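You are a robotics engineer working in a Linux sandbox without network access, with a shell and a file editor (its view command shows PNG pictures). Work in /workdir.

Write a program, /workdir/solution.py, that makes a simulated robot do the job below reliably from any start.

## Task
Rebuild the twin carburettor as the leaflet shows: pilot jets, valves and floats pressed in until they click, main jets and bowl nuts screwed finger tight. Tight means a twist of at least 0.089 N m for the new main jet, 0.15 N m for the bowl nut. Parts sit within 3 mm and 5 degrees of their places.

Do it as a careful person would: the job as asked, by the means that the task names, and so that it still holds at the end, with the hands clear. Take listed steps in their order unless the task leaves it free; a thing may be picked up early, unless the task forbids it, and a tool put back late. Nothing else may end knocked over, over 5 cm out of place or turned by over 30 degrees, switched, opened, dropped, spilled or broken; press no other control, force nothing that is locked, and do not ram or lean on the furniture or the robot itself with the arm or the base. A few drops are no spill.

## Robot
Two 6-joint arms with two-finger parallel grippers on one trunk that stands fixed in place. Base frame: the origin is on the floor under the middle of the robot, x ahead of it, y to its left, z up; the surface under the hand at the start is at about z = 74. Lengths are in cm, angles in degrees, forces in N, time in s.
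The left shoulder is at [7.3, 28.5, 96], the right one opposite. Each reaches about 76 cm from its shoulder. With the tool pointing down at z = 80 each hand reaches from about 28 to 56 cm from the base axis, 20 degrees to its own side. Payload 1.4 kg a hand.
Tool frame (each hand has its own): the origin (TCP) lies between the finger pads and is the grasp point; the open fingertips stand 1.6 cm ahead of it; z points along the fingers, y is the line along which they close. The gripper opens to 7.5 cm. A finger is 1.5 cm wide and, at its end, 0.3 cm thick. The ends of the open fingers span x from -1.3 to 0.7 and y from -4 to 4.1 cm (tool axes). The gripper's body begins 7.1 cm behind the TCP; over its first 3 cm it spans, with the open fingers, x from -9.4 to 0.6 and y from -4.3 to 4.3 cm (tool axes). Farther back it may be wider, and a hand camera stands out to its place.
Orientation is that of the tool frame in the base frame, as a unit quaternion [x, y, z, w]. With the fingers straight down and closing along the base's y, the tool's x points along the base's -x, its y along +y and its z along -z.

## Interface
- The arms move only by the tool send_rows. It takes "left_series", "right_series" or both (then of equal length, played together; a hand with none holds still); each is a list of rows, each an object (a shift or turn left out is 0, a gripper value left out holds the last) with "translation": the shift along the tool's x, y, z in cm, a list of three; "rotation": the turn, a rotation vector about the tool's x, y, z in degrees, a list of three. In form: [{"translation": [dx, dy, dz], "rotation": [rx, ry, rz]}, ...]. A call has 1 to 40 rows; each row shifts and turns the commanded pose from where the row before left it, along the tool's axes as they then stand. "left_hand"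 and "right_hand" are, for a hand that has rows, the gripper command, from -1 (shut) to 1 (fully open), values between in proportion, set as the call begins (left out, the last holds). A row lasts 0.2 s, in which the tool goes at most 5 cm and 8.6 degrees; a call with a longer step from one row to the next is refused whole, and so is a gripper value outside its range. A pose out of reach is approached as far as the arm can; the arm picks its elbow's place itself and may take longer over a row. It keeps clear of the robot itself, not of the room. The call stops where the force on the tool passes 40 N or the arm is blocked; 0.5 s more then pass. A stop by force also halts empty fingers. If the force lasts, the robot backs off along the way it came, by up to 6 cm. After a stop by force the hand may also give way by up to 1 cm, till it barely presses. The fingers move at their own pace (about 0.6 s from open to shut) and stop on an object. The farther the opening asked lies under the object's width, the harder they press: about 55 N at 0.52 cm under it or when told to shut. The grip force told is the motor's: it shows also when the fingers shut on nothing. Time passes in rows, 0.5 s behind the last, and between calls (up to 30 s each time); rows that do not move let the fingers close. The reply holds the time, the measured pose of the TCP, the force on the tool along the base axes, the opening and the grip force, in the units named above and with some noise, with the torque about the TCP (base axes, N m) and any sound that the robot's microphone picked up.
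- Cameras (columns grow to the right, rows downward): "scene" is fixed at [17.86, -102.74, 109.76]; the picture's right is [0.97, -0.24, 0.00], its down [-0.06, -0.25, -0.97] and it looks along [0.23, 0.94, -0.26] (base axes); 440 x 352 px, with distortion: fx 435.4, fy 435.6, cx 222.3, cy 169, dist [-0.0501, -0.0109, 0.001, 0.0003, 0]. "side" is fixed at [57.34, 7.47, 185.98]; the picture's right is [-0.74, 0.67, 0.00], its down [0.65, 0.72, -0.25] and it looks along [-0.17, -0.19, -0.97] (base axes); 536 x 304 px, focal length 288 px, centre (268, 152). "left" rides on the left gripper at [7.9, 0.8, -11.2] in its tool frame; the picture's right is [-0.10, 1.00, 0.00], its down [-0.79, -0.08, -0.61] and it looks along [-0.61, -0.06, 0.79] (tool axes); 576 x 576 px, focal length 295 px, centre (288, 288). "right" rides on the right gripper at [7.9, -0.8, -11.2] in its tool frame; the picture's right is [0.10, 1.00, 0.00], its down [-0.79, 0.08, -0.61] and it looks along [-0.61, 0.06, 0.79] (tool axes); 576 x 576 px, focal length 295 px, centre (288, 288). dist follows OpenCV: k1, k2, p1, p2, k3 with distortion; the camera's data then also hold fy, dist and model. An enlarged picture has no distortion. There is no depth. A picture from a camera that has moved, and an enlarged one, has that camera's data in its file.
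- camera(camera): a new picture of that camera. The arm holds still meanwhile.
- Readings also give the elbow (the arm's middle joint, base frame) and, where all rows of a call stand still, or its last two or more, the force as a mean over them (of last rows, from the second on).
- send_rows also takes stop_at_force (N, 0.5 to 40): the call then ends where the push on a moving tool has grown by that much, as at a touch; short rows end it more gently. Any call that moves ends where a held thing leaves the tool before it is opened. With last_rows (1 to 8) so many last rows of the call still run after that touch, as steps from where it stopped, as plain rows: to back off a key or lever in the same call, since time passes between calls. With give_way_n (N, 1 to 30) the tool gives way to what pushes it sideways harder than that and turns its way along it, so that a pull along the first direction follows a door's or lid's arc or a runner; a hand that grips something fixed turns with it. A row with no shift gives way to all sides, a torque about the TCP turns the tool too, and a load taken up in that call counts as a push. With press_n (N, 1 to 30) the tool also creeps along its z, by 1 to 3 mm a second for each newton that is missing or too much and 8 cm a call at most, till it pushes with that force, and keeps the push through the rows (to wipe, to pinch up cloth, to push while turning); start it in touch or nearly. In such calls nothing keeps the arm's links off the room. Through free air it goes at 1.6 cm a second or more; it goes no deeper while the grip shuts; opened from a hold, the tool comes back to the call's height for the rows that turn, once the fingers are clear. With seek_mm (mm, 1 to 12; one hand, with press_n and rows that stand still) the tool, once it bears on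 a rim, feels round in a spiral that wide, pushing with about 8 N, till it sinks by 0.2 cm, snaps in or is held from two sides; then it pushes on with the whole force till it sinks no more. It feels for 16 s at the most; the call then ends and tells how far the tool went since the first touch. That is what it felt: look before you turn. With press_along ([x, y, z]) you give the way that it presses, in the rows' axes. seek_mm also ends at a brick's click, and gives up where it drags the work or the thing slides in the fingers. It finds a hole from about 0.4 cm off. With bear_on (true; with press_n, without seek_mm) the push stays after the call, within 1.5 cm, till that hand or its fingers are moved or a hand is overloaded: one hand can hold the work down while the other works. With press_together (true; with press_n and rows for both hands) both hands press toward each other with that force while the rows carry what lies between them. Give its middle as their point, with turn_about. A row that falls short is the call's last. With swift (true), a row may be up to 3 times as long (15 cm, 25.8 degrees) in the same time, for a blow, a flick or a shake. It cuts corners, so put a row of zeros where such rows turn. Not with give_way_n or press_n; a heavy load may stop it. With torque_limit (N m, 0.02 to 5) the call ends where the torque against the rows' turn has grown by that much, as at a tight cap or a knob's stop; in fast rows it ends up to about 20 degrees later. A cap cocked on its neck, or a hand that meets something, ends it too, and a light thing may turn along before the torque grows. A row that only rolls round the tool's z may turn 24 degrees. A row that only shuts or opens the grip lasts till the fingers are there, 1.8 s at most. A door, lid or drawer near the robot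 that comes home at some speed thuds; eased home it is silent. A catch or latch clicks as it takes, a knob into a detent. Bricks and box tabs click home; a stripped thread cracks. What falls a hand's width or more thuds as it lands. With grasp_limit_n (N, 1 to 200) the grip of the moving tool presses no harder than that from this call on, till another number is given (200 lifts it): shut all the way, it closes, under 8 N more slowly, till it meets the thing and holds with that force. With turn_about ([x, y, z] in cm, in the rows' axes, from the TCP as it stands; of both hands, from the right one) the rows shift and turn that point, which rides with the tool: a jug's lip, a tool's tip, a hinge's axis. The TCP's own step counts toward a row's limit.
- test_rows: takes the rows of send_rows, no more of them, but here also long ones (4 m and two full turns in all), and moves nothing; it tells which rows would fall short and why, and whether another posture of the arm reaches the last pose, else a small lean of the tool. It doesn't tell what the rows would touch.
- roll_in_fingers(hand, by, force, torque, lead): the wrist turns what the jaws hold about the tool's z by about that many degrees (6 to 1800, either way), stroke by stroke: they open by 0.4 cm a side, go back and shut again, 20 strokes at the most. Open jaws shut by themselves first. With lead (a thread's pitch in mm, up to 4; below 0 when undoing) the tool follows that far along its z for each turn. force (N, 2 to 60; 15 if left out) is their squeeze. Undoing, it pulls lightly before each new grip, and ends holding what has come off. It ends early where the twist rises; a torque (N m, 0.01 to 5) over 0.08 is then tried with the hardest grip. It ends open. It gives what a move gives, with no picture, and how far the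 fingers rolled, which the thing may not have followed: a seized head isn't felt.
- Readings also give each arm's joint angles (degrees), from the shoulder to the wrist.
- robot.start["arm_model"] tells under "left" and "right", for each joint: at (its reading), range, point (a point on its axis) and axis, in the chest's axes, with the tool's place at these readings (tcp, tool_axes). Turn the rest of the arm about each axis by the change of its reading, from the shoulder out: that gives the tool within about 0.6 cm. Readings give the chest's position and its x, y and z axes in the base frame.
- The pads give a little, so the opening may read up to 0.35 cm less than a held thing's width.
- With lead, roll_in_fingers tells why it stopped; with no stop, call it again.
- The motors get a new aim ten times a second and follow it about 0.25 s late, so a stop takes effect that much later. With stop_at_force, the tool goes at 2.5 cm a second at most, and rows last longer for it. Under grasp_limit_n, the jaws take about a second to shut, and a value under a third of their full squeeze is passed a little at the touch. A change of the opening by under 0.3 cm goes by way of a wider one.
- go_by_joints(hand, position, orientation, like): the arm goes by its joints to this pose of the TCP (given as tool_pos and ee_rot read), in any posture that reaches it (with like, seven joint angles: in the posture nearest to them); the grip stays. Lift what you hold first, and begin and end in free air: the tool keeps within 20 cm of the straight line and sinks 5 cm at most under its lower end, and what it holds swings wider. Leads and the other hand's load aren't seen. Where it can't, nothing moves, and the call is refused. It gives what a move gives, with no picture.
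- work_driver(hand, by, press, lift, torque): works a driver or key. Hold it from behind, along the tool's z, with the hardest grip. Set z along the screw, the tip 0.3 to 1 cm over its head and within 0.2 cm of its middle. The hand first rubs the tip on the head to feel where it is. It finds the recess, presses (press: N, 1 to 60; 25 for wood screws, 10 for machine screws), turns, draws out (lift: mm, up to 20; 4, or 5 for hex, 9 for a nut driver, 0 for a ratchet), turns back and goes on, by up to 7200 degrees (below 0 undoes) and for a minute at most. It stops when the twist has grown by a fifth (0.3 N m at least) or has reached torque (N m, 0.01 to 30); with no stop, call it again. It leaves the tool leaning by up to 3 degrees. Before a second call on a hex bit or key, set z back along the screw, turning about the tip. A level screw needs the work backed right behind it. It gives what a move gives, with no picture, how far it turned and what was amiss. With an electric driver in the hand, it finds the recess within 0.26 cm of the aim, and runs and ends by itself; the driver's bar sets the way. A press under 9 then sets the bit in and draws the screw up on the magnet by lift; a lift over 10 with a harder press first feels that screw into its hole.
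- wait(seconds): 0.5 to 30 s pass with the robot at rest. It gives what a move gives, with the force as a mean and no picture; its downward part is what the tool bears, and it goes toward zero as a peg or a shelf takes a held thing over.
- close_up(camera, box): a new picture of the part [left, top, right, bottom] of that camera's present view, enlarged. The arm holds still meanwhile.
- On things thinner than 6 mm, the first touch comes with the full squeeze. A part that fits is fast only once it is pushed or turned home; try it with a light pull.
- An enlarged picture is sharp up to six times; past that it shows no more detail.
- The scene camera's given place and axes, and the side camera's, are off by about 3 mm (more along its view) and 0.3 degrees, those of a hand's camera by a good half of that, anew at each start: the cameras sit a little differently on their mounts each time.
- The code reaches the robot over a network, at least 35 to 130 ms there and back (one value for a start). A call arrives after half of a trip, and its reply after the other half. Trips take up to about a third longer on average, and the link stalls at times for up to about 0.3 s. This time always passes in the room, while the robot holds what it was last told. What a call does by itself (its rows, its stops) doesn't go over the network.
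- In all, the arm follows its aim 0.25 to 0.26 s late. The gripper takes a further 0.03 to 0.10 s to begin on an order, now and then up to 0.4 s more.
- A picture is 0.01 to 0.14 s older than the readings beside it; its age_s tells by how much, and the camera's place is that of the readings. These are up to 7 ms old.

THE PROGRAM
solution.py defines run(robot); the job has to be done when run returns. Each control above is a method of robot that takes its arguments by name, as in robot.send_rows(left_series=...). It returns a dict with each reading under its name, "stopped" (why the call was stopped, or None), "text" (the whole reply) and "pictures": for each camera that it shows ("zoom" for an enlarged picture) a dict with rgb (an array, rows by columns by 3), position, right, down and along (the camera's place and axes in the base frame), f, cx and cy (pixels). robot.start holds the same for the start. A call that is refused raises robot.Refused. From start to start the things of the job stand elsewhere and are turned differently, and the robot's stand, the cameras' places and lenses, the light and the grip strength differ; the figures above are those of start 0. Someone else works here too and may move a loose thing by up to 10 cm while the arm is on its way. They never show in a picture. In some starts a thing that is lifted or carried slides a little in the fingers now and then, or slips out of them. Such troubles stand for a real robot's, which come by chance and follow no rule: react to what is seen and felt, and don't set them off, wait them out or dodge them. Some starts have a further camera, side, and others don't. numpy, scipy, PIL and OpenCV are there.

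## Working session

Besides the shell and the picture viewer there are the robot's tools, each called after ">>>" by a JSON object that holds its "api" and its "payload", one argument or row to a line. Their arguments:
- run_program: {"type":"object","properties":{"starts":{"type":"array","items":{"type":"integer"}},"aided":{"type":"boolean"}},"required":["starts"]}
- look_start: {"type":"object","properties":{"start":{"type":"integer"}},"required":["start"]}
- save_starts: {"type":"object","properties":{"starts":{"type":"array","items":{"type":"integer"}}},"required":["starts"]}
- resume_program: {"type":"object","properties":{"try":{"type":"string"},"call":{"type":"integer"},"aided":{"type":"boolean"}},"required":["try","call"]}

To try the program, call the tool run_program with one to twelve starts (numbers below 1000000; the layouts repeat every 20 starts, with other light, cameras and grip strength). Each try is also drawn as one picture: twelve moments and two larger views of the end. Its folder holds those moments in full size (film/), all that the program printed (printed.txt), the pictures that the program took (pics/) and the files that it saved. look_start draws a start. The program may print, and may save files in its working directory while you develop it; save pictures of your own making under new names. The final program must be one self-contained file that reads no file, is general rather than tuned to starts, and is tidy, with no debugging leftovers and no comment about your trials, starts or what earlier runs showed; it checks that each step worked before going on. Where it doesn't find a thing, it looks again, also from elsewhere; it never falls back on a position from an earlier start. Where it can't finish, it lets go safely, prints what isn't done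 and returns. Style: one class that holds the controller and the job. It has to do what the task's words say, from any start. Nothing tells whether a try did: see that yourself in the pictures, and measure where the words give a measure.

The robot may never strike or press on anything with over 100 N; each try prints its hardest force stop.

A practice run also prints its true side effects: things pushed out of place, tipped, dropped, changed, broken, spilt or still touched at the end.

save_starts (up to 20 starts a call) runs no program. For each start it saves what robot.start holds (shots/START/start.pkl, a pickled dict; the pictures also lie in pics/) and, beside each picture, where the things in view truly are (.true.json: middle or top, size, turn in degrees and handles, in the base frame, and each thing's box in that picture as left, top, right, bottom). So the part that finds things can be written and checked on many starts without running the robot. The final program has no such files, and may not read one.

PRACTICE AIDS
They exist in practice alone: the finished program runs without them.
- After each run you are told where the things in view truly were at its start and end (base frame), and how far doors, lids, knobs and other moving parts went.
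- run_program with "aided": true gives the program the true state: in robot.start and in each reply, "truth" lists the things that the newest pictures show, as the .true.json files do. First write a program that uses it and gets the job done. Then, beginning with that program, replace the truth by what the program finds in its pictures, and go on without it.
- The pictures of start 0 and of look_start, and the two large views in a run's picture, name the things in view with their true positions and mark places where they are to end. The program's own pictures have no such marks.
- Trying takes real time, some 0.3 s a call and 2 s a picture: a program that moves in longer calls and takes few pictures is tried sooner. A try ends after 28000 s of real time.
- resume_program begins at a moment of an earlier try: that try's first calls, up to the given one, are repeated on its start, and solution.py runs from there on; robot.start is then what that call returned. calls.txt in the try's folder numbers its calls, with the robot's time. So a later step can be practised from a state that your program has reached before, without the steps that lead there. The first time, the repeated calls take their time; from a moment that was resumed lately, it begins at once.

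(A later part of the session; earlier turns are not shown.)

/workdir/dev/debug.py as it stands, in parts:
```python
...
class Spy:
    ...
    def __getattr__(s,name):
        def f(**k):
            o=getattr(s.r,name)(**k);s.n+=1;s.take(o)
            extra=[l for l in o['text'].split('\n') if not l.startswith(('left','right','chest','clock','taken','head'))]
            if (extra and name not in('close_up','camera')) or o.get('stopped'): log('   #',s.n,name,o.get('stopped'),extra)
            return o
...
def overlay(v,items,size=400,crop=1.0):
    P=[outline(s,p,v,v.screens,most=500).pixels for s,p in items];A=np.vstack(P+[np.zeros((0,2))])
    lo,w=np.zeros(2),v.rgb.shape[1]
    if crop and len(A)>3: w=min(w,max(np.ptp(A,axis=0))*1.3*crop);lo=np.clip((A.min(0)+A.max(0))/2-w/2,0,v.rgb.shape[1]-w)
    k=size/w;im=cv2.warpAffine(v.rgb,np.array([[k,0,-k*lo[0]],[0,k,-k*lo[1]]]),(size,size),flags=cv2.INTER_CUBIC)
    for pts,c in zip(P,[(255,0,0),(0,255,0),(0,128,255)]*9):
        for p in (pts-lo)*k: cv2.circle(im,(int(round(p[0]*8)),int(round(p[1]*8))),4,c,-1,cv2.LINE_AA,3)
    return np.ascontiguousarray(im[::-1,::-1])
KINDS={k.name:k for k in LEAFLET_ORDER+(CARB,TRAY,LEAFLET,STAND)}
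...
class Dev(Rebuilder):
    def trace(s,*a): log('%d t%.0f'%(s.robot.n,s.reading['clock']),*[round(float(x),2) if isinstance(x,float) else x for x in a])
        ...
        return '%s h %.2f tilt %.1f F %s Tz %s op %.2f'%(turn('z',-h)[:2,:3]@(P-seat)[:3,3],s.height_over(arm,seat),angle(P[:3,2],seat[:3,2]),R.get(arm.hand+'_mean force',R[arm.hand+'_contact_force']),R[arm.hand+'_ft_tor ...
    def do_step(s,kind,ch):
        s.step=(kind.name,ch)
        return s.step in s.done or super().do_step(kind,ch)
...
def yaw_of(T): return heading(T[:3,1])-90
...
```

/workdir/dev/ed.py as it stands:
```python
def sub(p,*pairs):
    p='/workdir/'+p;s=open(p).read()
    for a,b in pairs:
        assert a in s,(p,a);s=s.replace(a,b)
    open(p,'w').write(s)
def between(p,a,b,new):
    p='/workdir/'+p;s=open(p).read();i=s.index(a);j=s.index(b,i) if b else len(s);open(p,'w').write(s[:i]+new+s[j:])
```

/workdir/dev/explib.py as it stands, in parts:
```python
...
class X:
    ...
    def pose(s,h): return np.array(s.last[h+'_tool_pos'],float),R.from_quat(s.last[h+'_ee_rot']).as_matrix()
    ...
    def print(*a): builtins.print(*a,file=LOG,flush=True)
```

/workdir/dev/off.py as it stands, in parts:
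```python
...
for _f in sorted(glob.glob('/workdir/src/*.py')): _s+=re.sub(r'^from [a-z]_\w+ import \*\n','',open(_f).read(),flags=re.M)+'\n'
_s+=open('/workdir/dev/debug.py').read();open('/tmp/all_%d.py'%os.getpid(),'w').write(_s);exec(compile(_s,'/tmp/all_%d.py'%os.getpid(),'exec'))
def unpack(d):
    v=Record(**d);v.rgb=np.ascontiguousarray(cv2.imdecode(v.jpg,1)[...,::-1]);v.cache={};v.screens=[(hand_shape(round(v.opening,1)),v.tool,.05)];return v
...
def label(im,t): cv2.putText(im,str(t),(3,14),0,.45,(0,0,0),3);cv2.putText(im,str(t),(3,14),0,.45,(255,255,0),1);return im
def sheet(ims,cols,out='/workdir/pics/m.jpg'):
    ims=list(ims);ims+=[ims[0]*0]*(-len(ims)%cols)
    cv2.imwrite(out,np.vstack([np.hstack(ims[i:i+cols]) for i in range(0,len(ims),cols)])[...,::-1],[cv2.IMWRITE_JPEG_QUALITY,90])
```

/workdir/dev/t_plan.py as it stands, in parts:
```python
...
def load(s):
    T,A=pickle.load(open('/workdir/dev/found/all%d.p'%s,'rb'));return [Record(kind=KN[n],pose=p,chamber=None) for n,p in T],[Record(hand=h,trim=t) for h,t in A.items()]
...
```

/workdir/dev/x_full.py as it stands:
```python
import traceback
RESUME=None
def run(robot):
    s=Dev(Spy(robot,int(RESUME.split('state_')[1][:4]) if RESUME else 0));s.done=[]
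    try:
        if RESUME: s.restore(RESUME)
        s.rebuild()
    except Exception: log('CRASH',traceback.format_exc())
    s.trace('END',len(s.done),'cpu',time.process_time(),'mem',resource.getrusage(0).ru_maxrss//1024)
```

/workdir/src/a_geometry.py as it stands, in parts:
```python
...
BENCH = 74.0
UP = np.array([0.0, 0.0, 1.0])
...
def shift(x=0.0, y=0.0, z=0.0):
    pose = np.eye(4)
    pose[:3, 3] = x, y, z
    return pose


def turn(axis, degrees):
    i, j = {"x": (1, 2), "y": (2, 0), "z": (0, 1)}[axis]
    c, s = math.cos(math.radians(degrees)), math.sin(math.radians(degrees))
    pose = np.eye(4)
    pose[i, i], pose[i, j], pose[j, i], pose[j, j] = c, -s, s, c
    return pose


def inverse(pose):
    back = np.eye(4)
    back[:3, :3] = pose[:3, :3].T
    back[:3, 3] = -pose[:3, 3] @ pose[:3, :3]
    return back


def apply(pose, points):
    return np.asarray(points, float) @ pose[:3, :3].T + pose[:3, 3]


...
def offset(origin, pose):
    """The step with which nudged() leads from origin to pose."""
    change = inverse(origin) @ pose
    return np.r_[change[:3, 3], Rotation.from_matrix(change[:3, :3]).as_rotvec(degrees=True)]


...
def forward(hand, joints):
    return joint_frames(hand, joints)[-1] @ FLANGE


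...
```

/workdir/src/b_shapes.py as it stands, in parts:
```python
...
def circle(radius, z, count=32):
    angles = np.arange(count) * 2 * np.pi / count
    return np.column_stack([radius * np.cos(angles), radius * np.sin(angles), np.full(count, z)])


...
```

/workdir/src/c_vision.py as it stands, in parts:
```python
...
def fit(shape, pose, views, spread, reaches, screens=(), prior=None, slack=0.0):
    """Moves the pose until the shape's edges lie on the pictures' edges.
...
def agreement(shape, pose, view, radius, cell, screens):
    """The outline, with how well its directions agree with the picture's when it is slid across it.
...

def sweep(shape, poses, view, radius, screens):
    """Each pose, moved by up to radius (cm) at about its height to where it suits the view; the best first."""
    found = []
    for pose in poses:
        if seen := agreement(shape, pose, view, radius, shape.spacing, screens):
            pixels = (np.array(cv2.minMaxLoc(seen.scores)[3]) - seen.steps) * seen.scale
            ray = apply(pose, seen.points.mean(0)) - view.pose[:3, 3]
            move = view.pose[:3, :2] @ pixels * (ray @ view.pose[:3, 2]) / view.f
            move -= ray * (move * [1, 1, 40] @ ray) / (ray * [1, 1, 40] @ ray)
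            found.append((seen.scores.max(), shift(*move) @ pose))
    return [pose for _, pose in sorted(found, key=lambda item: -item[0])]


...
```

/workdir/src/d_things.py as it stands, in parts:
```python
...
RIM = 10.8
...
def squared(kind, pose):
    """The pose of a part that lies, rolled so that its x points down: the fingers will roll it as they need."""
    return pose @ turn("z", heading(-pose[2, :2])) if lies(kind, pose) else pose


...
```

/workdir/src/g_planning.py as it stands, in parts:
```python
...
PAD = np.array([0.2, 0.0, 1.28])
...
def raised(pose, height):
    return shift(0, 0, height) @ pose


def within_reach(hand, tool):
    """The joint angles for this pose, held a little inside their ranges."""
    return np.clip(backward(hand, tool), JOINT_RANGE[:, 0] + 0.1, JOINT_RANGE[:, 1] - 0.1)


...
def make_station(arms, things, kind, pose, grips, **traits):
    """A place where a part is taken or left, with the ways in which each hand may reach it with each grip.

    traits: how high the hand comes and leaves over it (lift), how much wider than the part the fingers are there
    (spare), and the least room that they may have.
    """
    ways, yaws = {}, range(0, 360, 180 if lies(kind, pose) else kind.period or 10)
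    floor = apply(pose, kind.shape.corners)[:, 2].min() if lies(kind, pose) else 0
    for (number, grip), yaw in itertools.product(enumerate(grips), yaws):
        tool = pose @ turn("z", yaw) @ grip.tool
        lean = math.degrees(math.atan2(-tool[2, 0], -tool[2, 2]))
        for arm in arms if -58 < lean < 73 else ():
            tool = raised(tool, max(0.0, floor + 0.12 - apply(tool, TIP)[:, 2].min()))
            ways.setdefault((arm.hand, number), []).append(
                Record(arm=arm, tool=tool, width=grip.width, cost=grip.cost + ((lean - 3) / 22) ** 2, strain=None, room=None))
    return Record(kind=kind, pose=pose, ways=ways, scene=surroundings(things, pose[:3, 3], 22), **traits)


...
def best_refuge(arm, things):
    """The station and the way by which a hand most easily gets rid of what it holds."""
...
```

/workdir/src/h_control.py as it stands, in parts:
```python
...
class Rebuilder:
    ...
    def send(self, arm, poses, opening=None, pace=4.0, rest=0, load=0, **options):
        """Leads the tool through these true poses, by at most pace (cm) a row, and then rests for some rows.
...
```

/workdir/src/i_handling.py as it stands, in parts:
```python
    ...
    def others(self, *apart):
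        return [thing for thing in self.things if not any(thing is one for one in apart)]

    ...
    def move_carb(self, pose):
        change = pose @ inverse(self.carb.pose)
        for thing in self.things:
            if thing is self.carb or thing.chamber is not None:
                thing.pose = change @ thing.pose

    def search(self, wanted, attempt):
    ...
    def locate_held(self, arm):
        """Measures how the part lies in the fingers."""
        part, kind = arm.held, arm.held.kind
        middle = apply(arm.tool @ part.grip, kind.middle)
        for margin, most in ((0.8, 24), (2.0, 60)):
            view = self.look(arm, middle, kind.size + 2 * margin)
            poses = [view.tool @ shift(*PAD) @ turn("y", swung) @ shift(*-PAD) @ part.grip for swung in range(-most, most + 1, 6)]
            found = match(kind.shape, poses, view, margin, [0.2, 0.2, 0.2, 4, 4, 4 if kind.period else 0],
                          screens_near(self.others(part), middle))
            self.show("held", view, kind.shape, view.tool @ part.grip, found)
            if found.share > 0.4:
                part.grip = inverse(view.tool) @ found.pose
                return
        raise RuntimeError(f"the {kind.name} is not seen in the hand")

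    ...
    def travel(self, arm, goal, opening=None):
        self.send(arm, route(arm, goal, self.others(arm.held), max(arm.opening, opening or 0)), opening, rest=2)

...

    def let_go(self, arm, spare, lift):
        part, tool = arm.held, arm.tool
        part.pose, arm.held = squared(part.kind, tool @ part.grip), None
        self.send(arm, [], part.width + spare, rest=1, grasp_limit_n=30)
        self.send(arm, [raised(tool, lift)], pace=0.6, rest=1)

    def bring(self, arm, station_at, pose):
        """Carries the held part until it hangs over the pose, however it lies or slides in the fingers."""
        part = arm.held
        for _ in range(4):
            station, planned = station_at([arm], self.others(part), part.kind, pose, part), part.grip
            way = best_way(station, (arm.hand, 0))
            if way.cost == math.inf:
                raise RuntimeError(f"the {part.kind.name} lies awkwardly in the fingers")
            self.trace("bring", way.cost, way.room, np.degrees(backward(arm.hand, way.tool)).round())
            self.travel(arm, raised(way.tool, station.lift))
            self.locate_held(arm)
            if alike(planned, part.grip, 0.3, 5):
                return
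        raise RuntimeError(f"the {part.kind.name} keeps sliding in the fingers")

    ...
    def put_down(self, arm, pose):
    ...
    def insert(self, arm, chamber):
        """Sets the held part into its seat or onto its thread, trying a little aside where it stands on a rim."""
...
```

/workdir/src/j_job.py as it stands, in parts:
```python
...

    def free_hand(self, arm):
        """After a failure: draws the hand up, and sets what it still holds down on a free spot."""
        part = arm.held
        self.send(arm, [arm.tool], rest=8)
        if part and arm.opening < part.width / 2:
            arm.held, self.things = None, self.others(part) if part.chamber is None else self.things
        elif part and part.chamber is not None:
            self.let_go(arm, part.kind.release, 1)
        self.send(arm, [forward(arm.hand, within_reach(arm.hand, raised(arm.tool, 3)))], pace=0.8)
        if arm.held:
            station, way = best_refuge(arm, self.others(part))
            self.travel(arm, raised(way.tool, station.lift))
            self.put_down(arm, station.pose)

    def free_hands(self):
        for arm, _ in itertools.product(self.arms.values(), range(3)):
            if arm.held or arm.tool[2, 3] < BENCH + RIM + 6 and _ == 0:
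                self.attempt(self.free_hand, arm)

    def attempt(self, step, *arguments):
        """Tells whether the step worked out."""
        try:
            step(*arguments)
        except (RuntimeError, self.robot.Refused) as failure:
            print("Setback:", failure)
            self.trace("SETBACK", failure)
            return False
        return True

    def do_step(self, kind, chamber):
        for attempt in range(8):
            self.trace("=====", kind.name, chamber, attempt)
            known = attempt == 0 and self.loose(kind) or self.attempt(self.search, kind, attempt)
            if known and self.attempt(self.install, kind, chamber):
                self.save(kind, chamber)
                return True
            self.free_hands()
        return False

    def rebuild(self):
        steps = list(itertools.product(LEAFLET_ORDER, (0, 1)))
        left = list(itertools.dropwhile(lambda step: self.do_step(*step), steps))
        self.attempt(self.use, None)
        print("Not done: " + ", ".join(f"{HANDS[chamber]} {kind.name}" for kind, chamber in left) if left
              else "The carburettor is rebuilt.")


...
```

View /workdir/pics/m.jpg

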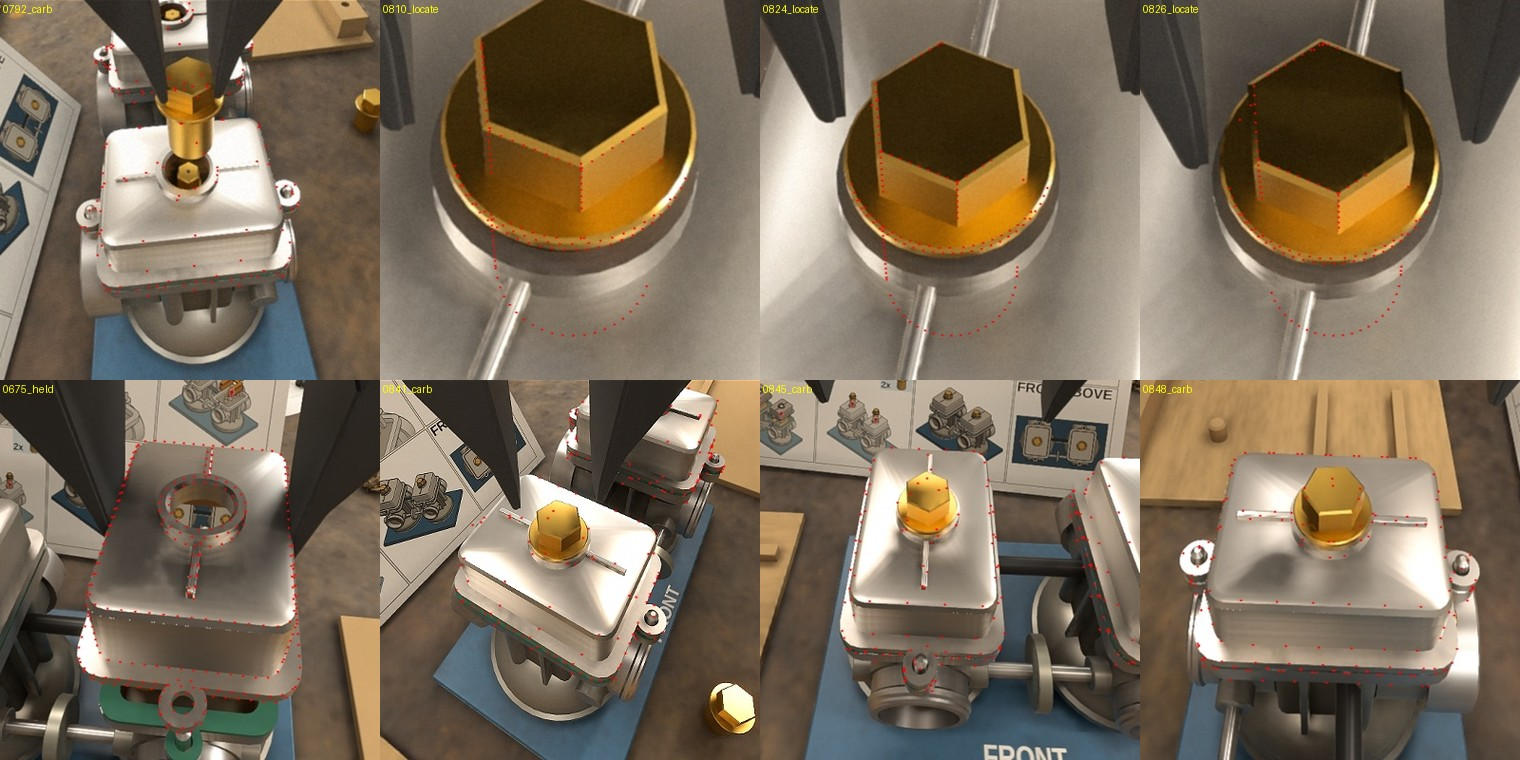

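```bash
cd /workdir && dev/lg 022 5 54 160 120 | grep -vE "lower 1.7"; dev/lg 022 13 579 639 120 | grep -vE "lower 1.7"; dev/lg 022 13 151 196 120| grep -E "PLAN|hover|lower"
```

```text
54 t98 FOUND [] []
54 t98 PLAN [32.6 26.8 75.7] up 1.00 [l -20/1.50>-20/.04 c8 @[47.8 -4. 84.1]]
56 t126 locate [.38 .17 .04] [-.1 -.2 . ] share .63 len 17.5
64 t133 locate [ .06 -.01 -.02] [-. -.1 . ] share .68 len 18.2
70 t138 shut .94 29.1 [ .04 -. 2.73]
71 t140 bring 4.26 .02 [ -28. 58. -42. 69. -19. -106.]
73 t145 held [ .12 .18 -.09] [-2.8 -8. -.2] share .84 len 10.1
73 t145 bring 4.9 .0 [-52. 55. -33. 60. 27. 102.]
76 t159 held [-.01 . -.04] [-.2 -.1 -. ] share .85 len 9.8
77 t159 carb [ .03 .06 -.03] [-.1 -.1 -. ] share .74 len 103.0
79 t160 carb [-.07 -.07 .01] [ .2 -. -.1] share .74 len 79.9
83 t163 hover [. .04] h 2.86 tilt .4 F [-1.7, 2.0, -.2] Tz -.01 op .94
84 t164 lower 0 [.02 .04] h 2.55 tilt .2 F [-.8, .0, .0] Tz -.01 op .94
85 t166 lower 0 [.14 .1 ] h 2.17 tilt .2 F [-.2, -.5, -.1] Tz .04 op .94
86 t167 lower 0 [.03 .08] h 2.14 tilt .6 F [.4, -1.7, 1.9] Tz -.01 op .94
88 t172 lower 3.4 [.01 .04] h 1.99 tilt .4 F [-1.2, -.3, 6.5] Tz .0 op .94
90 t174 held [ .01 -.02 -.02] [ .7 -. . ] share .87 len 9.5
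92 t175 carb [ .04 .04 -.05] [-.2 -. .1] share .73 len 75.8
96 t178 hover [-.01 -.04] h 2.26 tilt .2 F [1.4, -3.4, -.3] Tz .0 op .94
97 t179 lower 0 [-.03 -.05] h 2.18 tilt .1 F [.5, -1.5, 2.1] Tz .0 op .94
99 t184 lower 3.4 [-.01 -.1 ] h 2.02 tilt .1 F [-1.0, .0, 4.6] Tz -.01 op .94
101 t186 held [ . -. .01] [ .1 .1 -. ] share .84 len 10.2
104 t188 carb [-. .01 .02] [ .2 .1 -. ] share .74 len 75.8
105 t189 hover [-.01 . ] h 2.74 tilt .2 F [-.1, .8, .3] Tz .01 op .94
106 t190 lower 0 [-.09 .01] h 2.36 tilt .3 F [.0, -.4, -.3] Tz .01 op .94
107 t191 lower 0 [-.11 -.09] h 2.20 tilt .2 F [1.0, -.7, 1.9] Tz .02 op .94
108 t193 lower 0 [-.15 -.1 ] h 2.16 tilt .5 F [-.7, .0, 1.2] Tz -.01 op .94
110 t197 lower 3.4 [-.13 -.11] h 2.03 tilt .6 F [-.6, .8, 4.9] Tz .01 op .94
112 t200 held [ . -.01 -.01] [ .2 -.1 . ] share .85 len 9.7
115 t202 carb [-.01 . .06] [-.2 -.1 . ] share .73 len 78.2
119 t205 hover [ .13 -. ] h 2.30 tilt .3 F [-1.3, 1.7, -.7] Tz .01 op .94
120 t206 lower 0 [-.02 .12] h 2.23 tilt .3 F [-2.1, 3.0, .0] Tz .05 op .94
123 t212 lower 3.4 [-.07 .06] h 1.97 tilt .6 F [-1.1, -.8, 5.2] Tz -.01 op .94
125 t214 held [-.01 .02 .01] [-.8 .1 -. ] share .85 len 10.1
128 t216 carb [ .04 .02 -.02] [.1 . . ] share .74 len 77.8
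129 t216 hover [ .03 -.02] h 2.71 tilt .3 F [.8, -.8, .5] Tz -.02 op .94
130 t218 lower 0 [-.01 .04] h 2.48 tilt .3 F [.1, -.4, -.2] Tz .04 op .94
131 t219 lower 0 [-.08 -.01] h 2.14 tilt .2 F [-.7, 3.2, -.6] Tz .0 op .94
132 t221 lower 0 [-.08 -. ] h 2.15 tilt .2 F [-.4, -.5, 1.6] Tz .02 op .94
134 t225 lower 3.4 [-.16 -.06] h 2.00 tilt 1.2 F [-1.7, .1, 5.0] Tz -.02 op .94
136 t227 held [ .01 -.02 -.01] [ .9 -.1 . ] share .84 len 9.8
139 t229 carb [-. -. -.03] [-.1 . -. ] share .74 len 79.7
140 t230 hover [-.01 .02] h 2.45 tilt .3 F [.6, -1.1, -.5] Tz .01 op .94
141 t232 lower 0 [-.02 .03] h 2.36 tilt .2 F [.3, -.5, .2] Tz -.04 op .94
144 t237 lower 3.4 [-.1 -.03] h 2.06 tilt .2 F [.3, -.3, 5.5] Tz -.01 op .94
146 t239 held [. . .01] [-.1 . -. ] share .86 len 9.7
149 t241 carb [-.06 -.04 -. ] [ .1 -. -. ] share .71 len 86.4
150 t242 hover [ .03 -.03] h 2.42 tilt .3 F [1.6, -2.3, -.1] Tz -.04 op .94
151 t243 lower 0 [.12 .04] h 2.05 tilt .1 F [-.2, .1, .0] Tz .01 op .94
152 t244 lower 0 [.11 .04] h 1.99 tilt .1 F [-.1, .1, 1.3] Tz .01 op .94
154 t248 press 0 [-.14 -.06] h 1.01 tilt 1.3 F [-1.67, -.3, 2.91] Tz .01 op .94
155 t251 press 3 [. .03] h -.24 tilt .3 F [-1.28, .97, 5.33] Tz .01 op .94
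159 t255 carb [.05 . .05] [ . -.1 -. ] share .74 len 113.3
160 t255 locate [.06 .08 .18] [-.2 -.7 -. ] share .87 len 14.5
160 t255 SEATED? True [ -.01 -.05 .02 -.11 .22 -69.29]
160 t255 DONE emulsion tube 0 cpu 27 [([46.8, -4.3, 85.7], 0), ([37.4, -13.7, 75.6], 0)]
160 t255 ===== emulsion tube 1 0
160 t255 PLAN [ 38.5 -13.4 75.6] up 1.00 [r 10/1.49>10/.10 c5 @[ 49.2 -14.9 84.1]]
579 t926 locate [ .03 -.03 .05] [ .8 -.5 . ] share .68 len 75.2
579 t926 SEATED? True [ .04 -.01 .02 .54 -.17 -.06]
579 t926 DONE float 0 cpu 69 [([42.3, 4.7, 85.2], 0), ([25.7, -.1, 75.2], 0)]
579 t926 ===== float 1 0
579 t926 PLAN [25. . 75.2] up 1.00 [l -10/.73>-10/.98 c4 @[26.3 -1.1 74. ]] [r 10/1.01>10/.24 c12 @[41.8 -6. 84.2]]
581 t931 locate [ .11 -.11 .11] [-.8 -. .1] share .76 len 77.6
587 t936 locate [ .03 -.05 -.01] [ .1 . -. ] share .71 len 77.2
593 t942 shut 4.64 31.4 [. .98 1.33]
594 t943 bring 1.58 .91 [-62. 51. -6. 54. 5. 28.]
596 t949 held [ . .08 -.07] [-.3 -.2 -.1] share .66 len 70.2
598 t952 lower 0 [ .17 -.03] h .25 tilt .1 F [-.3, .6, .4] Tz .04 op 4.64
599 t954 lower 0 [ .13 -.05] h .15 tilt .1 F [-.5, -1.0, 1.9] Tz .02 op 4.64
604 t960 locate [-.08 .02 .04] [-.4 -. -. ] share .70 len 77.4
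604 t960 PLAN [26.2 -.9 75.4] up 1.00 [r 10/1.23>10/.24 c12 @[41.8 -6. 84.2]]
607 t974 locate [ .12 -.08 -.09] [ 1. .1 -.1] share .76 len 77.0
612 t978 locate [-.03 .03 -.01] [ .3 -. -. ] share .68 len 77.2
618 t984 shut 4.64 26.3 [-. .97 1.42]
619 t986 bring 9.89 .27 [ 32. 41. -16. 57. -5. 29.]
621 t991 held [-.13 -. -.09] [ .2 -.2 -.2] share .68 len 73.6
622 t991 carb [ .01 -.04 -.04] [ .1 -.1 .1] share .65 len 161.8
626 t995 carb [-.03 .03 .03] [-. -. .] share .72 len 88.0
630 t999 hover [.19 .13] h 1.29 tilt .5 F [2.1, .6, .2] Tz .02 op 4.64
631 t1000 lower 0 [-.13 -.08] h .82 tilt .2 F [-2.1, -.7, -.2] Tz -.01 op 4.64
632 t1002 lower 0 [.06 .02] h .66 tilt .0 F [-.4, -.2, .0] Tz .01 op 4.64
633 t1003 lower 0 [.1 .08] h .32 tilt .3 F [2.2, 1.2, .3] Tz .03 op 4.64
 # 634 send_rows None ['heard: snap']
634 t1005 press 4 [-.11 -.01] h -.13 tilt .3 F [.49, .27, 4.28] Tz .02 op 4.64
638 t1009 carb [-.05 .05 -.02] [ .1 -. .1] share .66 len 160.8
639 t1009 locate [-. .04 .05] [1. .3 .1] share .72 len 73.8
639 t1009 SEATED? True [-. -.05 -. .55 .18 .21]
639 t1009 DONE float 1 cpu 70 [([42.3, 4.7, 85.2], 0), ([42.7, -6.3, 85.2], 0)]
639 t1009 ===== gasket 0 0
639 t1009 PLAN [42. 19.4 75.9] up 1.00 [l 10/.71>10/-.00 c15 @[41.2 5. 84.9]]
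151 t246 PLAN [ 35.2 -38.9 75.1] up 1.00 [r 10/1.42>10/.19 c4 @[40.1 -6. 84.3]]
176 t278 hover [.1 .06] h 1.36 tilt .1 F [2.7, .9, .8] Tz .01 op .72
177 t280 lower 0 [.1 .06] h 1.28 tilt .1 F [1.7, 1.5, 2.7] Tz .01 op .72
178 t282 lower 1.7 [.08 .01] h 1.22 tilt .6 F [-.4, -.7, 4.0] Tz .04 op .72
179 t283 lower 3.4 [.09 .01] h 1.19 tilt .6 F [.1, -.3, 6.3] Tz .02 op .72
187 t289 hover [ .02 -.04] h 1.62 tilt .1 F [.7, 1.4, .8] Tz -.04 op .72
188 t291 lower 0 [-. -.02] h 1.30 tilt .2 F [-.4, -.1, .1] Tz -.03 op .72
189 t292 lower 0 [-.06 -.12] h .99 tilt .3 F [-1.3, -.4, 1.2] Tz .0 op .72
190 t294 lower 0 [-.07 -.03] h .45 tilt .3 F [-.6, -.9, 1.5] Tz .0 op .72
196 t300 PLAN [35.6 35.3 74.9] up 1.00 [l 10/.32>10/.08 c6 @[43. 5. 84.1]]
```

```bash
cd /workdir && dev/ov 022 5:64,73,76,79,90,92,146,149
```

```text
(no output)
```

View /workdir/pics/m.jpg

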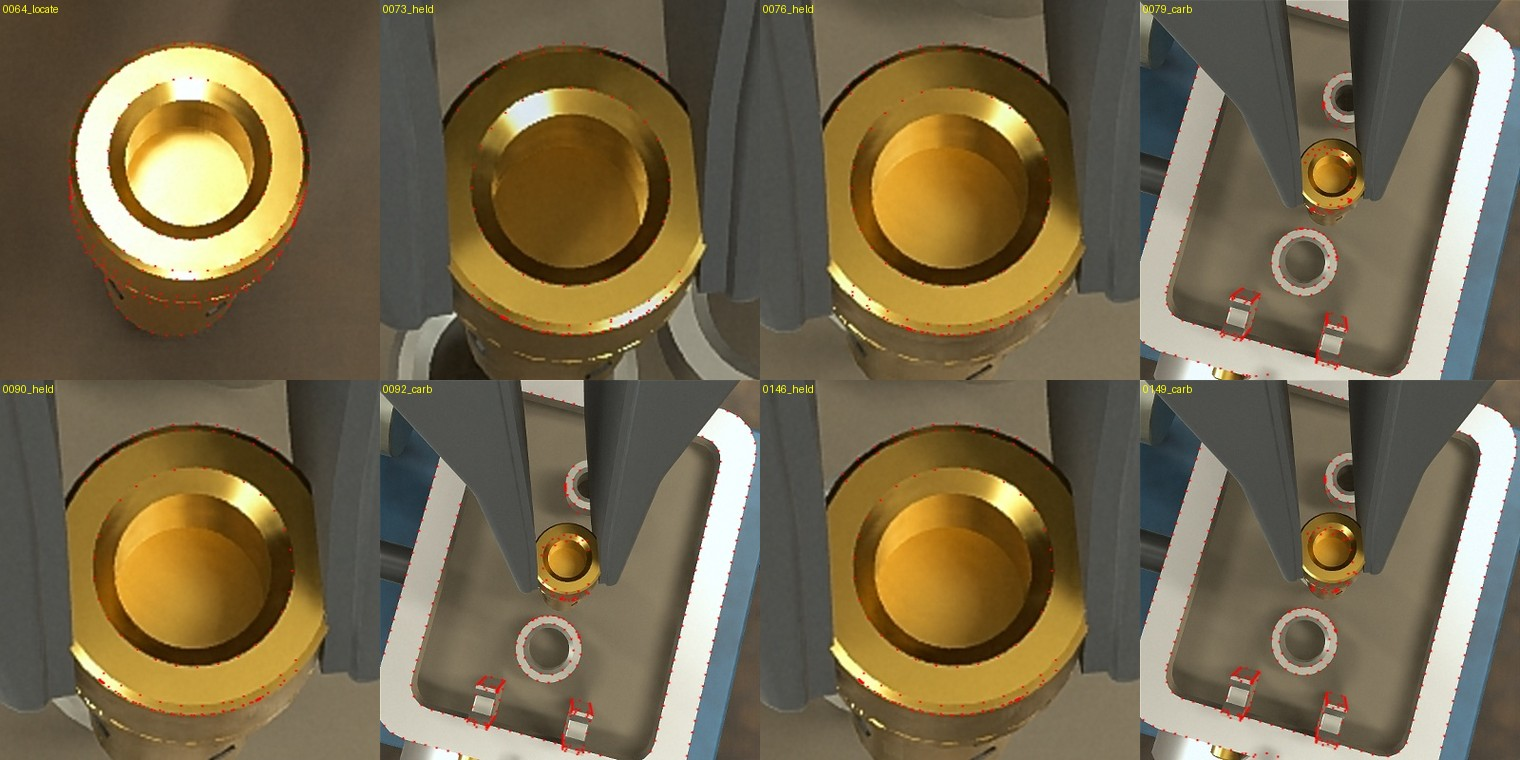

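```bash
cd /workdir && cat > /tmp/e.py <<'EOF'
import sys;sys.path.insert(0,'/workdir/dev')
from ed import *
between('src/c_vision.py','def sweep(',None,'''def slid(shape, pose, view, radius, screens):
    """The pose, moved by up to radius (cm) at about its height to where it suits the view best, after its score."""
    seen = agreement(shape, pose, view, radius, shape.spacing, screens)
    if seen is None:
        return 0.0, pose
    pixels = (np.array(cv2.minMaxLoc(seen.scores)[3]) - seen.steps) * seen.scale
    ray = apply(pose, seen.points.mean(0)) - view.pose[:3, 3]
    move = view.pose[:3, :2] @ pixels * (ray @ view.pose[:3, 2]) / view.f
    move -= ray * (move * [1, 1, 40] @ ray) / (ray * [1, 1, 40] @ ray)
    return seen.scores.max() * math.sqrt(seen.length), shift(*move) @ pose


def match(shape, poses, view, radius, spread, screens):
    """The best fit within radius (cm) of any of the poses; the first is the expected one and is favoured."""
    if view is None:
        return Record(pose=poses[0], share=0.0, length=0.0)
    first, *rest = (slid(shape, pose, view, radius, screens) for pose in poses)
    fits = [fit(shape, start, [view], spread, np.array([5, 3, 2, 1, 0.5]) * shape.spacing, screens)
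            for _, start in [first, *sorted(rest, key=lambda item: -item[0])[:2]]]
    return max(fits, key=lambda found: found.share * math.sqrt(found.length) * (1.06 if found is fits[0] else 1))
''')
sub('src/i_handling.py',('''        for thing in self.things:
            if thing is self.carb or thing.chamber is not None:
                thing.pose = change @ thing.pose
''','''        self.carb.pose = pose
        for thing in self.things:
            if thing.chamber is not None:
                thing.pose = change @ thing.pose
'''),
("@ part.grip for swung in range(-most, most + 1, 6)]","@ part.grip\n                     for swung in sorted(range(-most, most + 1, 6), key=abs)]"))
between('src/i_handling.py','    def let_go(','    def bring(','''    def let_go(self, arm, spare, lift):
        """Opens the fingers and draws them up; where they jam, it tries other openings and rocks them a little."""
        part, tool = arm.held, arm.tool
        part.pose = squared(part.kind, tool @ part.grip)
        for attempt, less in enumerate((0, 0.05, 0.1, -0.03, 0.14, 0.07, 0.02, 0.1)):
            self.send(arm, [], part.width + spare - less, rest=1, grasp_limit_n=30)
            sways = circle(0.6, 0, 4)[[0, 2, 1, 3] if attempt else []]
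            self.send(arm, [shift(*sway + lift * UP) @ tool for sway in (*sways, 0)], pace=0.6, rest=1, load=-0.5 * (1 + attempt))
            self.trace("rose", arm.tool[:3, 3] - tool[:3, 3], arm.opening)
            if arm.tool[2, 3] > tool[2, 3] + 0.6 * lift:
                arm.held = None
                return
        self.send(arm, [tool], pace=0.6)
        raise RuntimeError(f"the fingers jam beside the {part.kind.name}")

''')
sub('src/g_planning.py',("((lean - 3) / 22) ** 2","((lean - 8) / 22) ** 2"))
between('src/j_job.py','    def free_hand(','    def attempt(','''    def free_hand(self, arm):
        """After a failure: draws the hand up, and sets what it still holds down on a free spot."""
        part = arm.held
        self.send(arm, [arm.tool], rest=8)
        if part and arm.opening < part.width / 2:
            arm.held, self.things = None, self.others(part) if part.chamber is None else self.things
        elif part and (part.chamber is not None or arm.opening > part.width):
            self.let_go(arm, part.kind.release, 2)
        self.send(arm, [forward(arm.hand, within_reach(arm.hand, raised(arm.tool, 3)))], pace=0.8)
        if arm.held:
            station, way = best_refuge(arm, self.others(part))
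            self.travel(arm, raised(way.tool, station.lift))
            self.put_down(arm, station.pose)

    def free_hands(self):
        """Tells whether both hands could be emptied and drawn clear."""
        return all([any(self.attempt(self.free_hand, arm) for _ in range(3))
                    for arm in self.arms.values() if arm.held or arm.tool[2, 3] < BENCH + RIM + 8])

''')
sub('src/j_job.py',('''            self.free_hands()
        return False''','''            if not self.free_hands():
                break
        return False'''),('''        self.attempt(self.use, None)
''','''        if not any(arm.held for arm in self.arms.values()):
            self.attempt(self.use, None)
'''))
sub('dev/debug.py',("    def do_step(s","""    def attempt(s,step,*a):
        ok=super().attempt(step,*a);s.fails=getattr(s,'fails',0)+(not ok)
        if s.fails>=MAXFAILS: raise Exception('too many setbacks')
        return ok
    def do_step(s"""),
("            if (extra and","            extra=[l for l in extra if not l.startswith('stopped')]\n            if os.path.exists('/workdir/STOP') or os.path.exists('STOP'): raise Exception('STOP')\n            if (extra and"))
sub('dev/x_full.py',("RESUME=None","RESUME=None;MAXFAILS=4"))
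EOF
python /tmp/e.py; cat > dev/t_held.py <<'EOF'
exec(open('/workdir/dev/off.py').read())
for f in sorted(sum((glob.glob('/workdir/runs/%s/v/*_held.p'%a) for a in sys.argv[1:]),[])):
    d=pickle.load(open(f,'rb'));v=unpack(d[0]);kind=KINDS[d[4][0]];grip=inverse(v.tool)@d[1]
    poses=[v.tool@shift(*PAD)@turn('y',sw)@shift(*-PAD)@grip for sw in sorted(range(-24,25,6),key=abs)]
    F=match(kind.shape,poses,v,.8,[.2,.2,.2,4,4,4 if kind.period else 0],[]);R=turn('z',-yaw_of(v.tool))[:3,:3]
    g=lambda P:'%s %s'%(R@(apply(P,kind.pins)-apply(d[1],kind.pins)).mean(0),offset(d[1],P)[3:].round(1))
    print(f.split('start')[1][:-7],kind.name[-5:],'old',g(d[2]),'new',g(F.pose),'%.2f'%F.share)
EOF
python dev/t_held.py '022_*' | sed 's/  */ /g;s/\b0\././g'
```

```text
13/v/0068 tube old [-.01 -.02 . ] [-.4 -. . ] new [-.01 -.02 -.01] [-.4 -. -. ] .65
13/v/0105 tube old [ .1 -.01 -.04] [-.1 -. . ] new [ .1 -.01 -.04] [-.1 -. . ] .66
13/v/0136 t jet old [-.04 .01 .01] [ .3 -.2 -. ] new [-.04 .01 .01] [ .3 -.2 -. ] .67
13/v/0169 t jet old [-.02 -.01 .07] [-.2 -.4 . ] new [-.03 -.01 .07] [-.2 -.4 . ] .75
13/v/0181 t jet old [ .08 -. -.1 ] [-.4 .4 -. ] new [ .07 -. -.1 ] [-.4 .4 . ] .71
13/v/0211 valve old [-.07 . -.14] [-.1 .6 . ] new [-.08 . -.13] [-.1 .6 -. ] .66
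13/v/0295 valve old [ .2 -. .12] [-.4 -.2 . ] new [ .2 -. .12] [-.4 -.2 . ] .63
13/v/0329 n jet old [-.03 -.01 .14] [-.5 -.5 -.3] new [-.03 -.01 .13] [-.7 -.5 -.5] .59
13/v/0442 n jet old [-.09 . .07] [ .1 -.1 -.5] new [-.09 . .07] [ .1 -.1 -.5] .65
13/v/0454 n jet old [ .03 -.01 -.02] [-.4 -.6 .2] new [ .02 -.01 -.02] [-.5 -.6 .1] .63
13/v/0561 float old [-.01 -. -. ] [ .2 -. -.1] new [-.01 -. -. ] [ .2 -. -.1] .64
13/v/0596 float old [-.08 .01 -.09] [-.3 -.2 -.1] new [-.08 .01 -.08] [-.2 -.2 -.1] .66
13/v/0621 float old [-.13 -. -.08] [ .2 -.2 -.2] new [-.13 -. -.08] [ .1 -.2 -.2] .67
13/v/0653 asket old [-.02 -. .04] [-.2 -.1 -.1] new [-.02 -. .04] [-.2 -.1 -.1] .76
13/v/0686 asket old [-.05 . . ] [-. .4 -.1] new [-.06 . .01] [ . .4 -.1] .73
13/v/0719 bowl old [ .02 -.05 .03] [ 2.5 -.8 -.8] new [ .03 -.04 -.04] [ 2.1 -.8 -.7] .51
13/v/0753 bowl old [ .03 -.02 .13] [-2.6 -.4 -. ] new [ .02 -.02 .1 ] [-2.2 -.4 -. ] .55
13/v/0791 l nut old [.08 .02 .06] [ .3 -.1 .2] new [.07 .02 .07] [ .3 -.1 .2] .73
5/v/0073 tube old [ .47 -.16 -.07] [-2.8 -8. -.2] new [ .47 -.17 -.07] [-2.8 -8. -.2] .84
5/v/0076 tube old [ .01 -.01 -.04] [-.2 -.1 -. ] new [ .01 .02 -.04] [ .3 -.2 . ] .86
5/v/0090 tube old [ . .04 -.02] [ .7 -. . ] new [ . .06 -.02] [ 1.1 -.1 . ] .86
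5/v/0101 tube old [-. .01 .01] [ .1 .1 -. ] new [-. .01 .01] [ .2 . -. ] .85
5/v/0112 tube old [ . .01 -.01] [ .2 -.1 . ] new [ .01 .02 -.01] [ .3 -.1 . ] .86
5/v/0125 tube old [-.01 -.04 .02] [-.8 .1 -. ] new [-.01 -.04 .01] [-.8 .1 -. ] .84
5/v/0136 tube old [ .01 .05 -.01] [ .9 -.1 . ] new [ .01 .03 -.01] [ .6 -.1 . ] .85
5/v/0146 tube old [-. -.01 .01] [-.1 . -. ] new [-. -.01 .01] [-.1 . -. ] .86
5/v/0177 tube old [-.12 .04 -.05] [ .7 .3 -. ] new [-.12 .04 -.05] [ .7 .3 -. ] .73
5/v/0209 t jet old [-.09 . -.02] [ . -1.1 . ] new [-.09 . -.02] [ . -1.1 . ] .75
5/v/0240 t jet old [-.01 .03 .09] [ .9 -.2 -. ] new [-.02 .03 .1 ] [ .8 -.2 -. ] .76
5/v/0274 valve old [-.02 . .12] [ .2 -.6 . ] new [-.02 . .11] [ .1 -.7 -. ] .64
7/v/0073 tube old [.02 .01 .02] [ .3 . -. ] new [.02 .01 .02] [ .3 . -. ] .69
7/v/0100 tube old [ . -.03 .15] [-.5 -.1 . ] new [-. -.03 .15] [-.5 -.1 . ] .67
7/v/0134 t jet old [-.24 .02 -.21] [.3 .3 . ] new [-.24 .02 -.21] [.2 .3 . ] .81
7/v/0136 t jet old [ .04 -. -.05] [. .2 . ] new [ .03 -. -.04] [. .2 . ] .79
7/v/0169 t jet old [-.12 -. .14] [ .3 -.5 . ] new [-.12 -. .14] [ .3 -.5 . ] .70
7/v/0197 valve old [ .1 .03 -.01] [1.3 .1 . ] new [ .1 .03 -.01] [1.3 .1 . ] .72
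7/v/0226 valve old [.12 .06 .02] [ 2.7 -2.6 .1] new [.13 .06 .01] [ 2.7 -2.6 . ] .62
7/v/0259 n jet old [ .06 -.02 .15] [-1.1 -.4 -.6] new [ .06 -.02 .15] [-1.1 -.4 -.6] .73
7/v/0382 n jet old [.03 .01 .18] [ 1.2 -.6 .3] new [.05 .01 .15] [ 1.2 -.6 .3] .67
7/v/0506 float old [-. -. .15] [ . .1 -. ] new [-. -. .14] [ .1 .2 -. ] .68
7/v/0539 float old [-.03 -.01 .07] [ .2 .2 -. ] new [-.03 -.01 .07] [ .2 .2 -. ] .65
7/v/0567 asket old [ .05 -. .05] [-. -.1 -.6] new [ .05 -. .05] [ . -.1 -.6] .79
7/v/0605 asket old [-.05 -. -.04] [ .1 -. .5] new [-.05 -. -.04] [ .1 -. .5] .73
7/v/0636 bowl old [ .05 -.01 .19] [-.1 .3 -. ] new [-.02 -.03 .25] [ 1.1 .7 -.1] .59
7/v/0675 bowl old [-.12 .03 -.07] [-1.1 -.9 -.3] new [-.25 . .05] [ 1.5 -.9 -.2] .53
7/v/0691 bowl old [-.05 -.02 .05] [ 1.1 .1 -. ] new [-.03 -.03 .03] [ .8 .2 -. ] .54
7/v/0703 bowl old [ .01 -.01 -. ] [-.2 .3 -.1] new [ .01 -.01 -. ] [-.1 .3 -.1] .58
7/v/0733 l nut old [-.08 . .11] [-. .2 .2] new [-.08 . .11] [-. .2 .2] .78
```

```bash
cd /workdir && rm -f pics/m.jpg && cat > /tmp/v.py <<'EOF'
exec(open('/workdir/dev/off.py').read())
ims=[]
for f in ['5/v/0073','7/v/0226','7/v/0675','13/v/0753','13/v/0719','7/v/0636']:
    d=pickle.load(open('/workdir/runs/022_start%s_held.p'%f,'rb'));v=unpack(d[0]);kind=KINDS[d[4][0]];grip=inverse(v.tool)@d[1];R=turn('z',-yaw_of(v.tool))[:3,:3]
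    g=lambda F:'%s %s %.2f %.1f;'%(R@(apply(F.pose,kind.pins)-apply(d[1],kind.pins)).mean(0),offset(d[1],F.pose)[3:].round(1),F.share,F.length)
    sc,P=slid(kind.shape,d[1],v,.8,[]);print(f,kind.name,(P-d[1])[:3,3])
    for rot,re_ in[(4,[5,3,2,1,.5]),(1.5,[5,3,2,1,.5]),(4,[2,1,1,.5,.5]),(.1,[5,3,2,1,.5])]:
        F=fit(kind.shape,P,[v],[.2]*3+[rot,rot,rot if kind.period else 0],np.array(re_)*kind.shape.spacing);print('   ',rot,re_[0],g(F))
        if rot==.1 and len(ims)<3 or f[0]=='5' and len(ims)==0: ims.append(label(overlay(v,[(kind.shape,F.pose)],500,1.3 if kind.lying else .9),f+' %g'%rot))
    if f=='7/v/0675': ims.append(label(overlay(v,[(kind.shape,F.pose)],500,.85),f))
    if f[:2]=='13': ims.append(label(overlay(v,[(kind.shape,F.pose)],500,.85),f))
sheet(ims,3)
EOF
python /tmp/v.py | sed 's/  */ /g;s/\b0\././g'
```

```text
5/v/0073 emulsion tube [-.02 .04 . ]
 4 5 [-.01 .01 .03] [.3 .2 . ] .71 10.3;
 1.5 5 [-.01 .01 .03] [.3 .2 . ] .72 10.3;
 4 2 [-.01 .01 .03] [.3 .2 . ] .71 10.4;
 .1 5 [-.01 -. .04] [. .1 . ] .67 10.6;
7/v/0226 float valve [ .04 -.07 . ]
 4 5 [.13 .06 .01] [ 2.7 -2.6 . ] .62 11.4;
 1.5 5 [.12 .06 .01] [ 2.7 -2.5 . ] .63 11.6;
 4 2 [.12 .06 .03] [ 2.8 -2.6 -. ] .63 11.5;
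 .1 5 [ .13 . -.1 ] [ . -. .] .33 11.3;
7/v/0675 bowl [-.11 -.01 -. ]
 4 5 [-.11 .02 -.1 ] [-.9 -.6 -.4] .47 104.0;
 1.5 5 [-.11 .01 -.1 ] [-.9 -.5 -.4] .47 104.0;
 4 2 [-.19 .01 -.01] [ .5 -.8 -.2] .54 101.9;
 .1 5 [-.16 .01 -.03] [ . -. -.] .51 101.9;
13/v/0753 bowl [ .01 -.09 . ]
 4 5 [ .02 -.02 .1 ] [-2.2 -.4 -. ] .55 104.0;
 1.5 5 [-.03 -.01 .01] [ .4 -.4 . ] .55 103.7;
 4 2 [-.04 -.01 .01] [ .4 -.5 .1] .55 103.7;
 .1 5 [-.02 -.03 .02] [ . -. -.] .55 105.1;
13/v/0719 bowl [-.12 -.09 -. ]
 4 5 [ .03 -.04 -.04] [ 2.1 -.8 -.7] .51 104.4;
 1.5 5 [-.02 -.03 -.1 ] [ .1 -.6 -.7] .54 103.7;
 4 2 [ .03 -.04 -.04] [ 2.1 -.9 -.7] .51 104.4;
 .1 5 [-.03 .01 -.07] [-. . -.1] .50 104.0;
7/v/0636 bowl [ .23 -.02 . ]
 4 5 [ .05 -.02 .18] [-.1 .3 -.1] .51 103.0;
 1.5 5 [ .05 -.01 .2 ] [-.2 .2 . ] .52 102.6;
 4 2 [ .04 -.01 .22] [-.3 .3 . ] .53 104.4;
 .1 5 [ .05 -.01 .18] [-. . .] .51 102.6;
```

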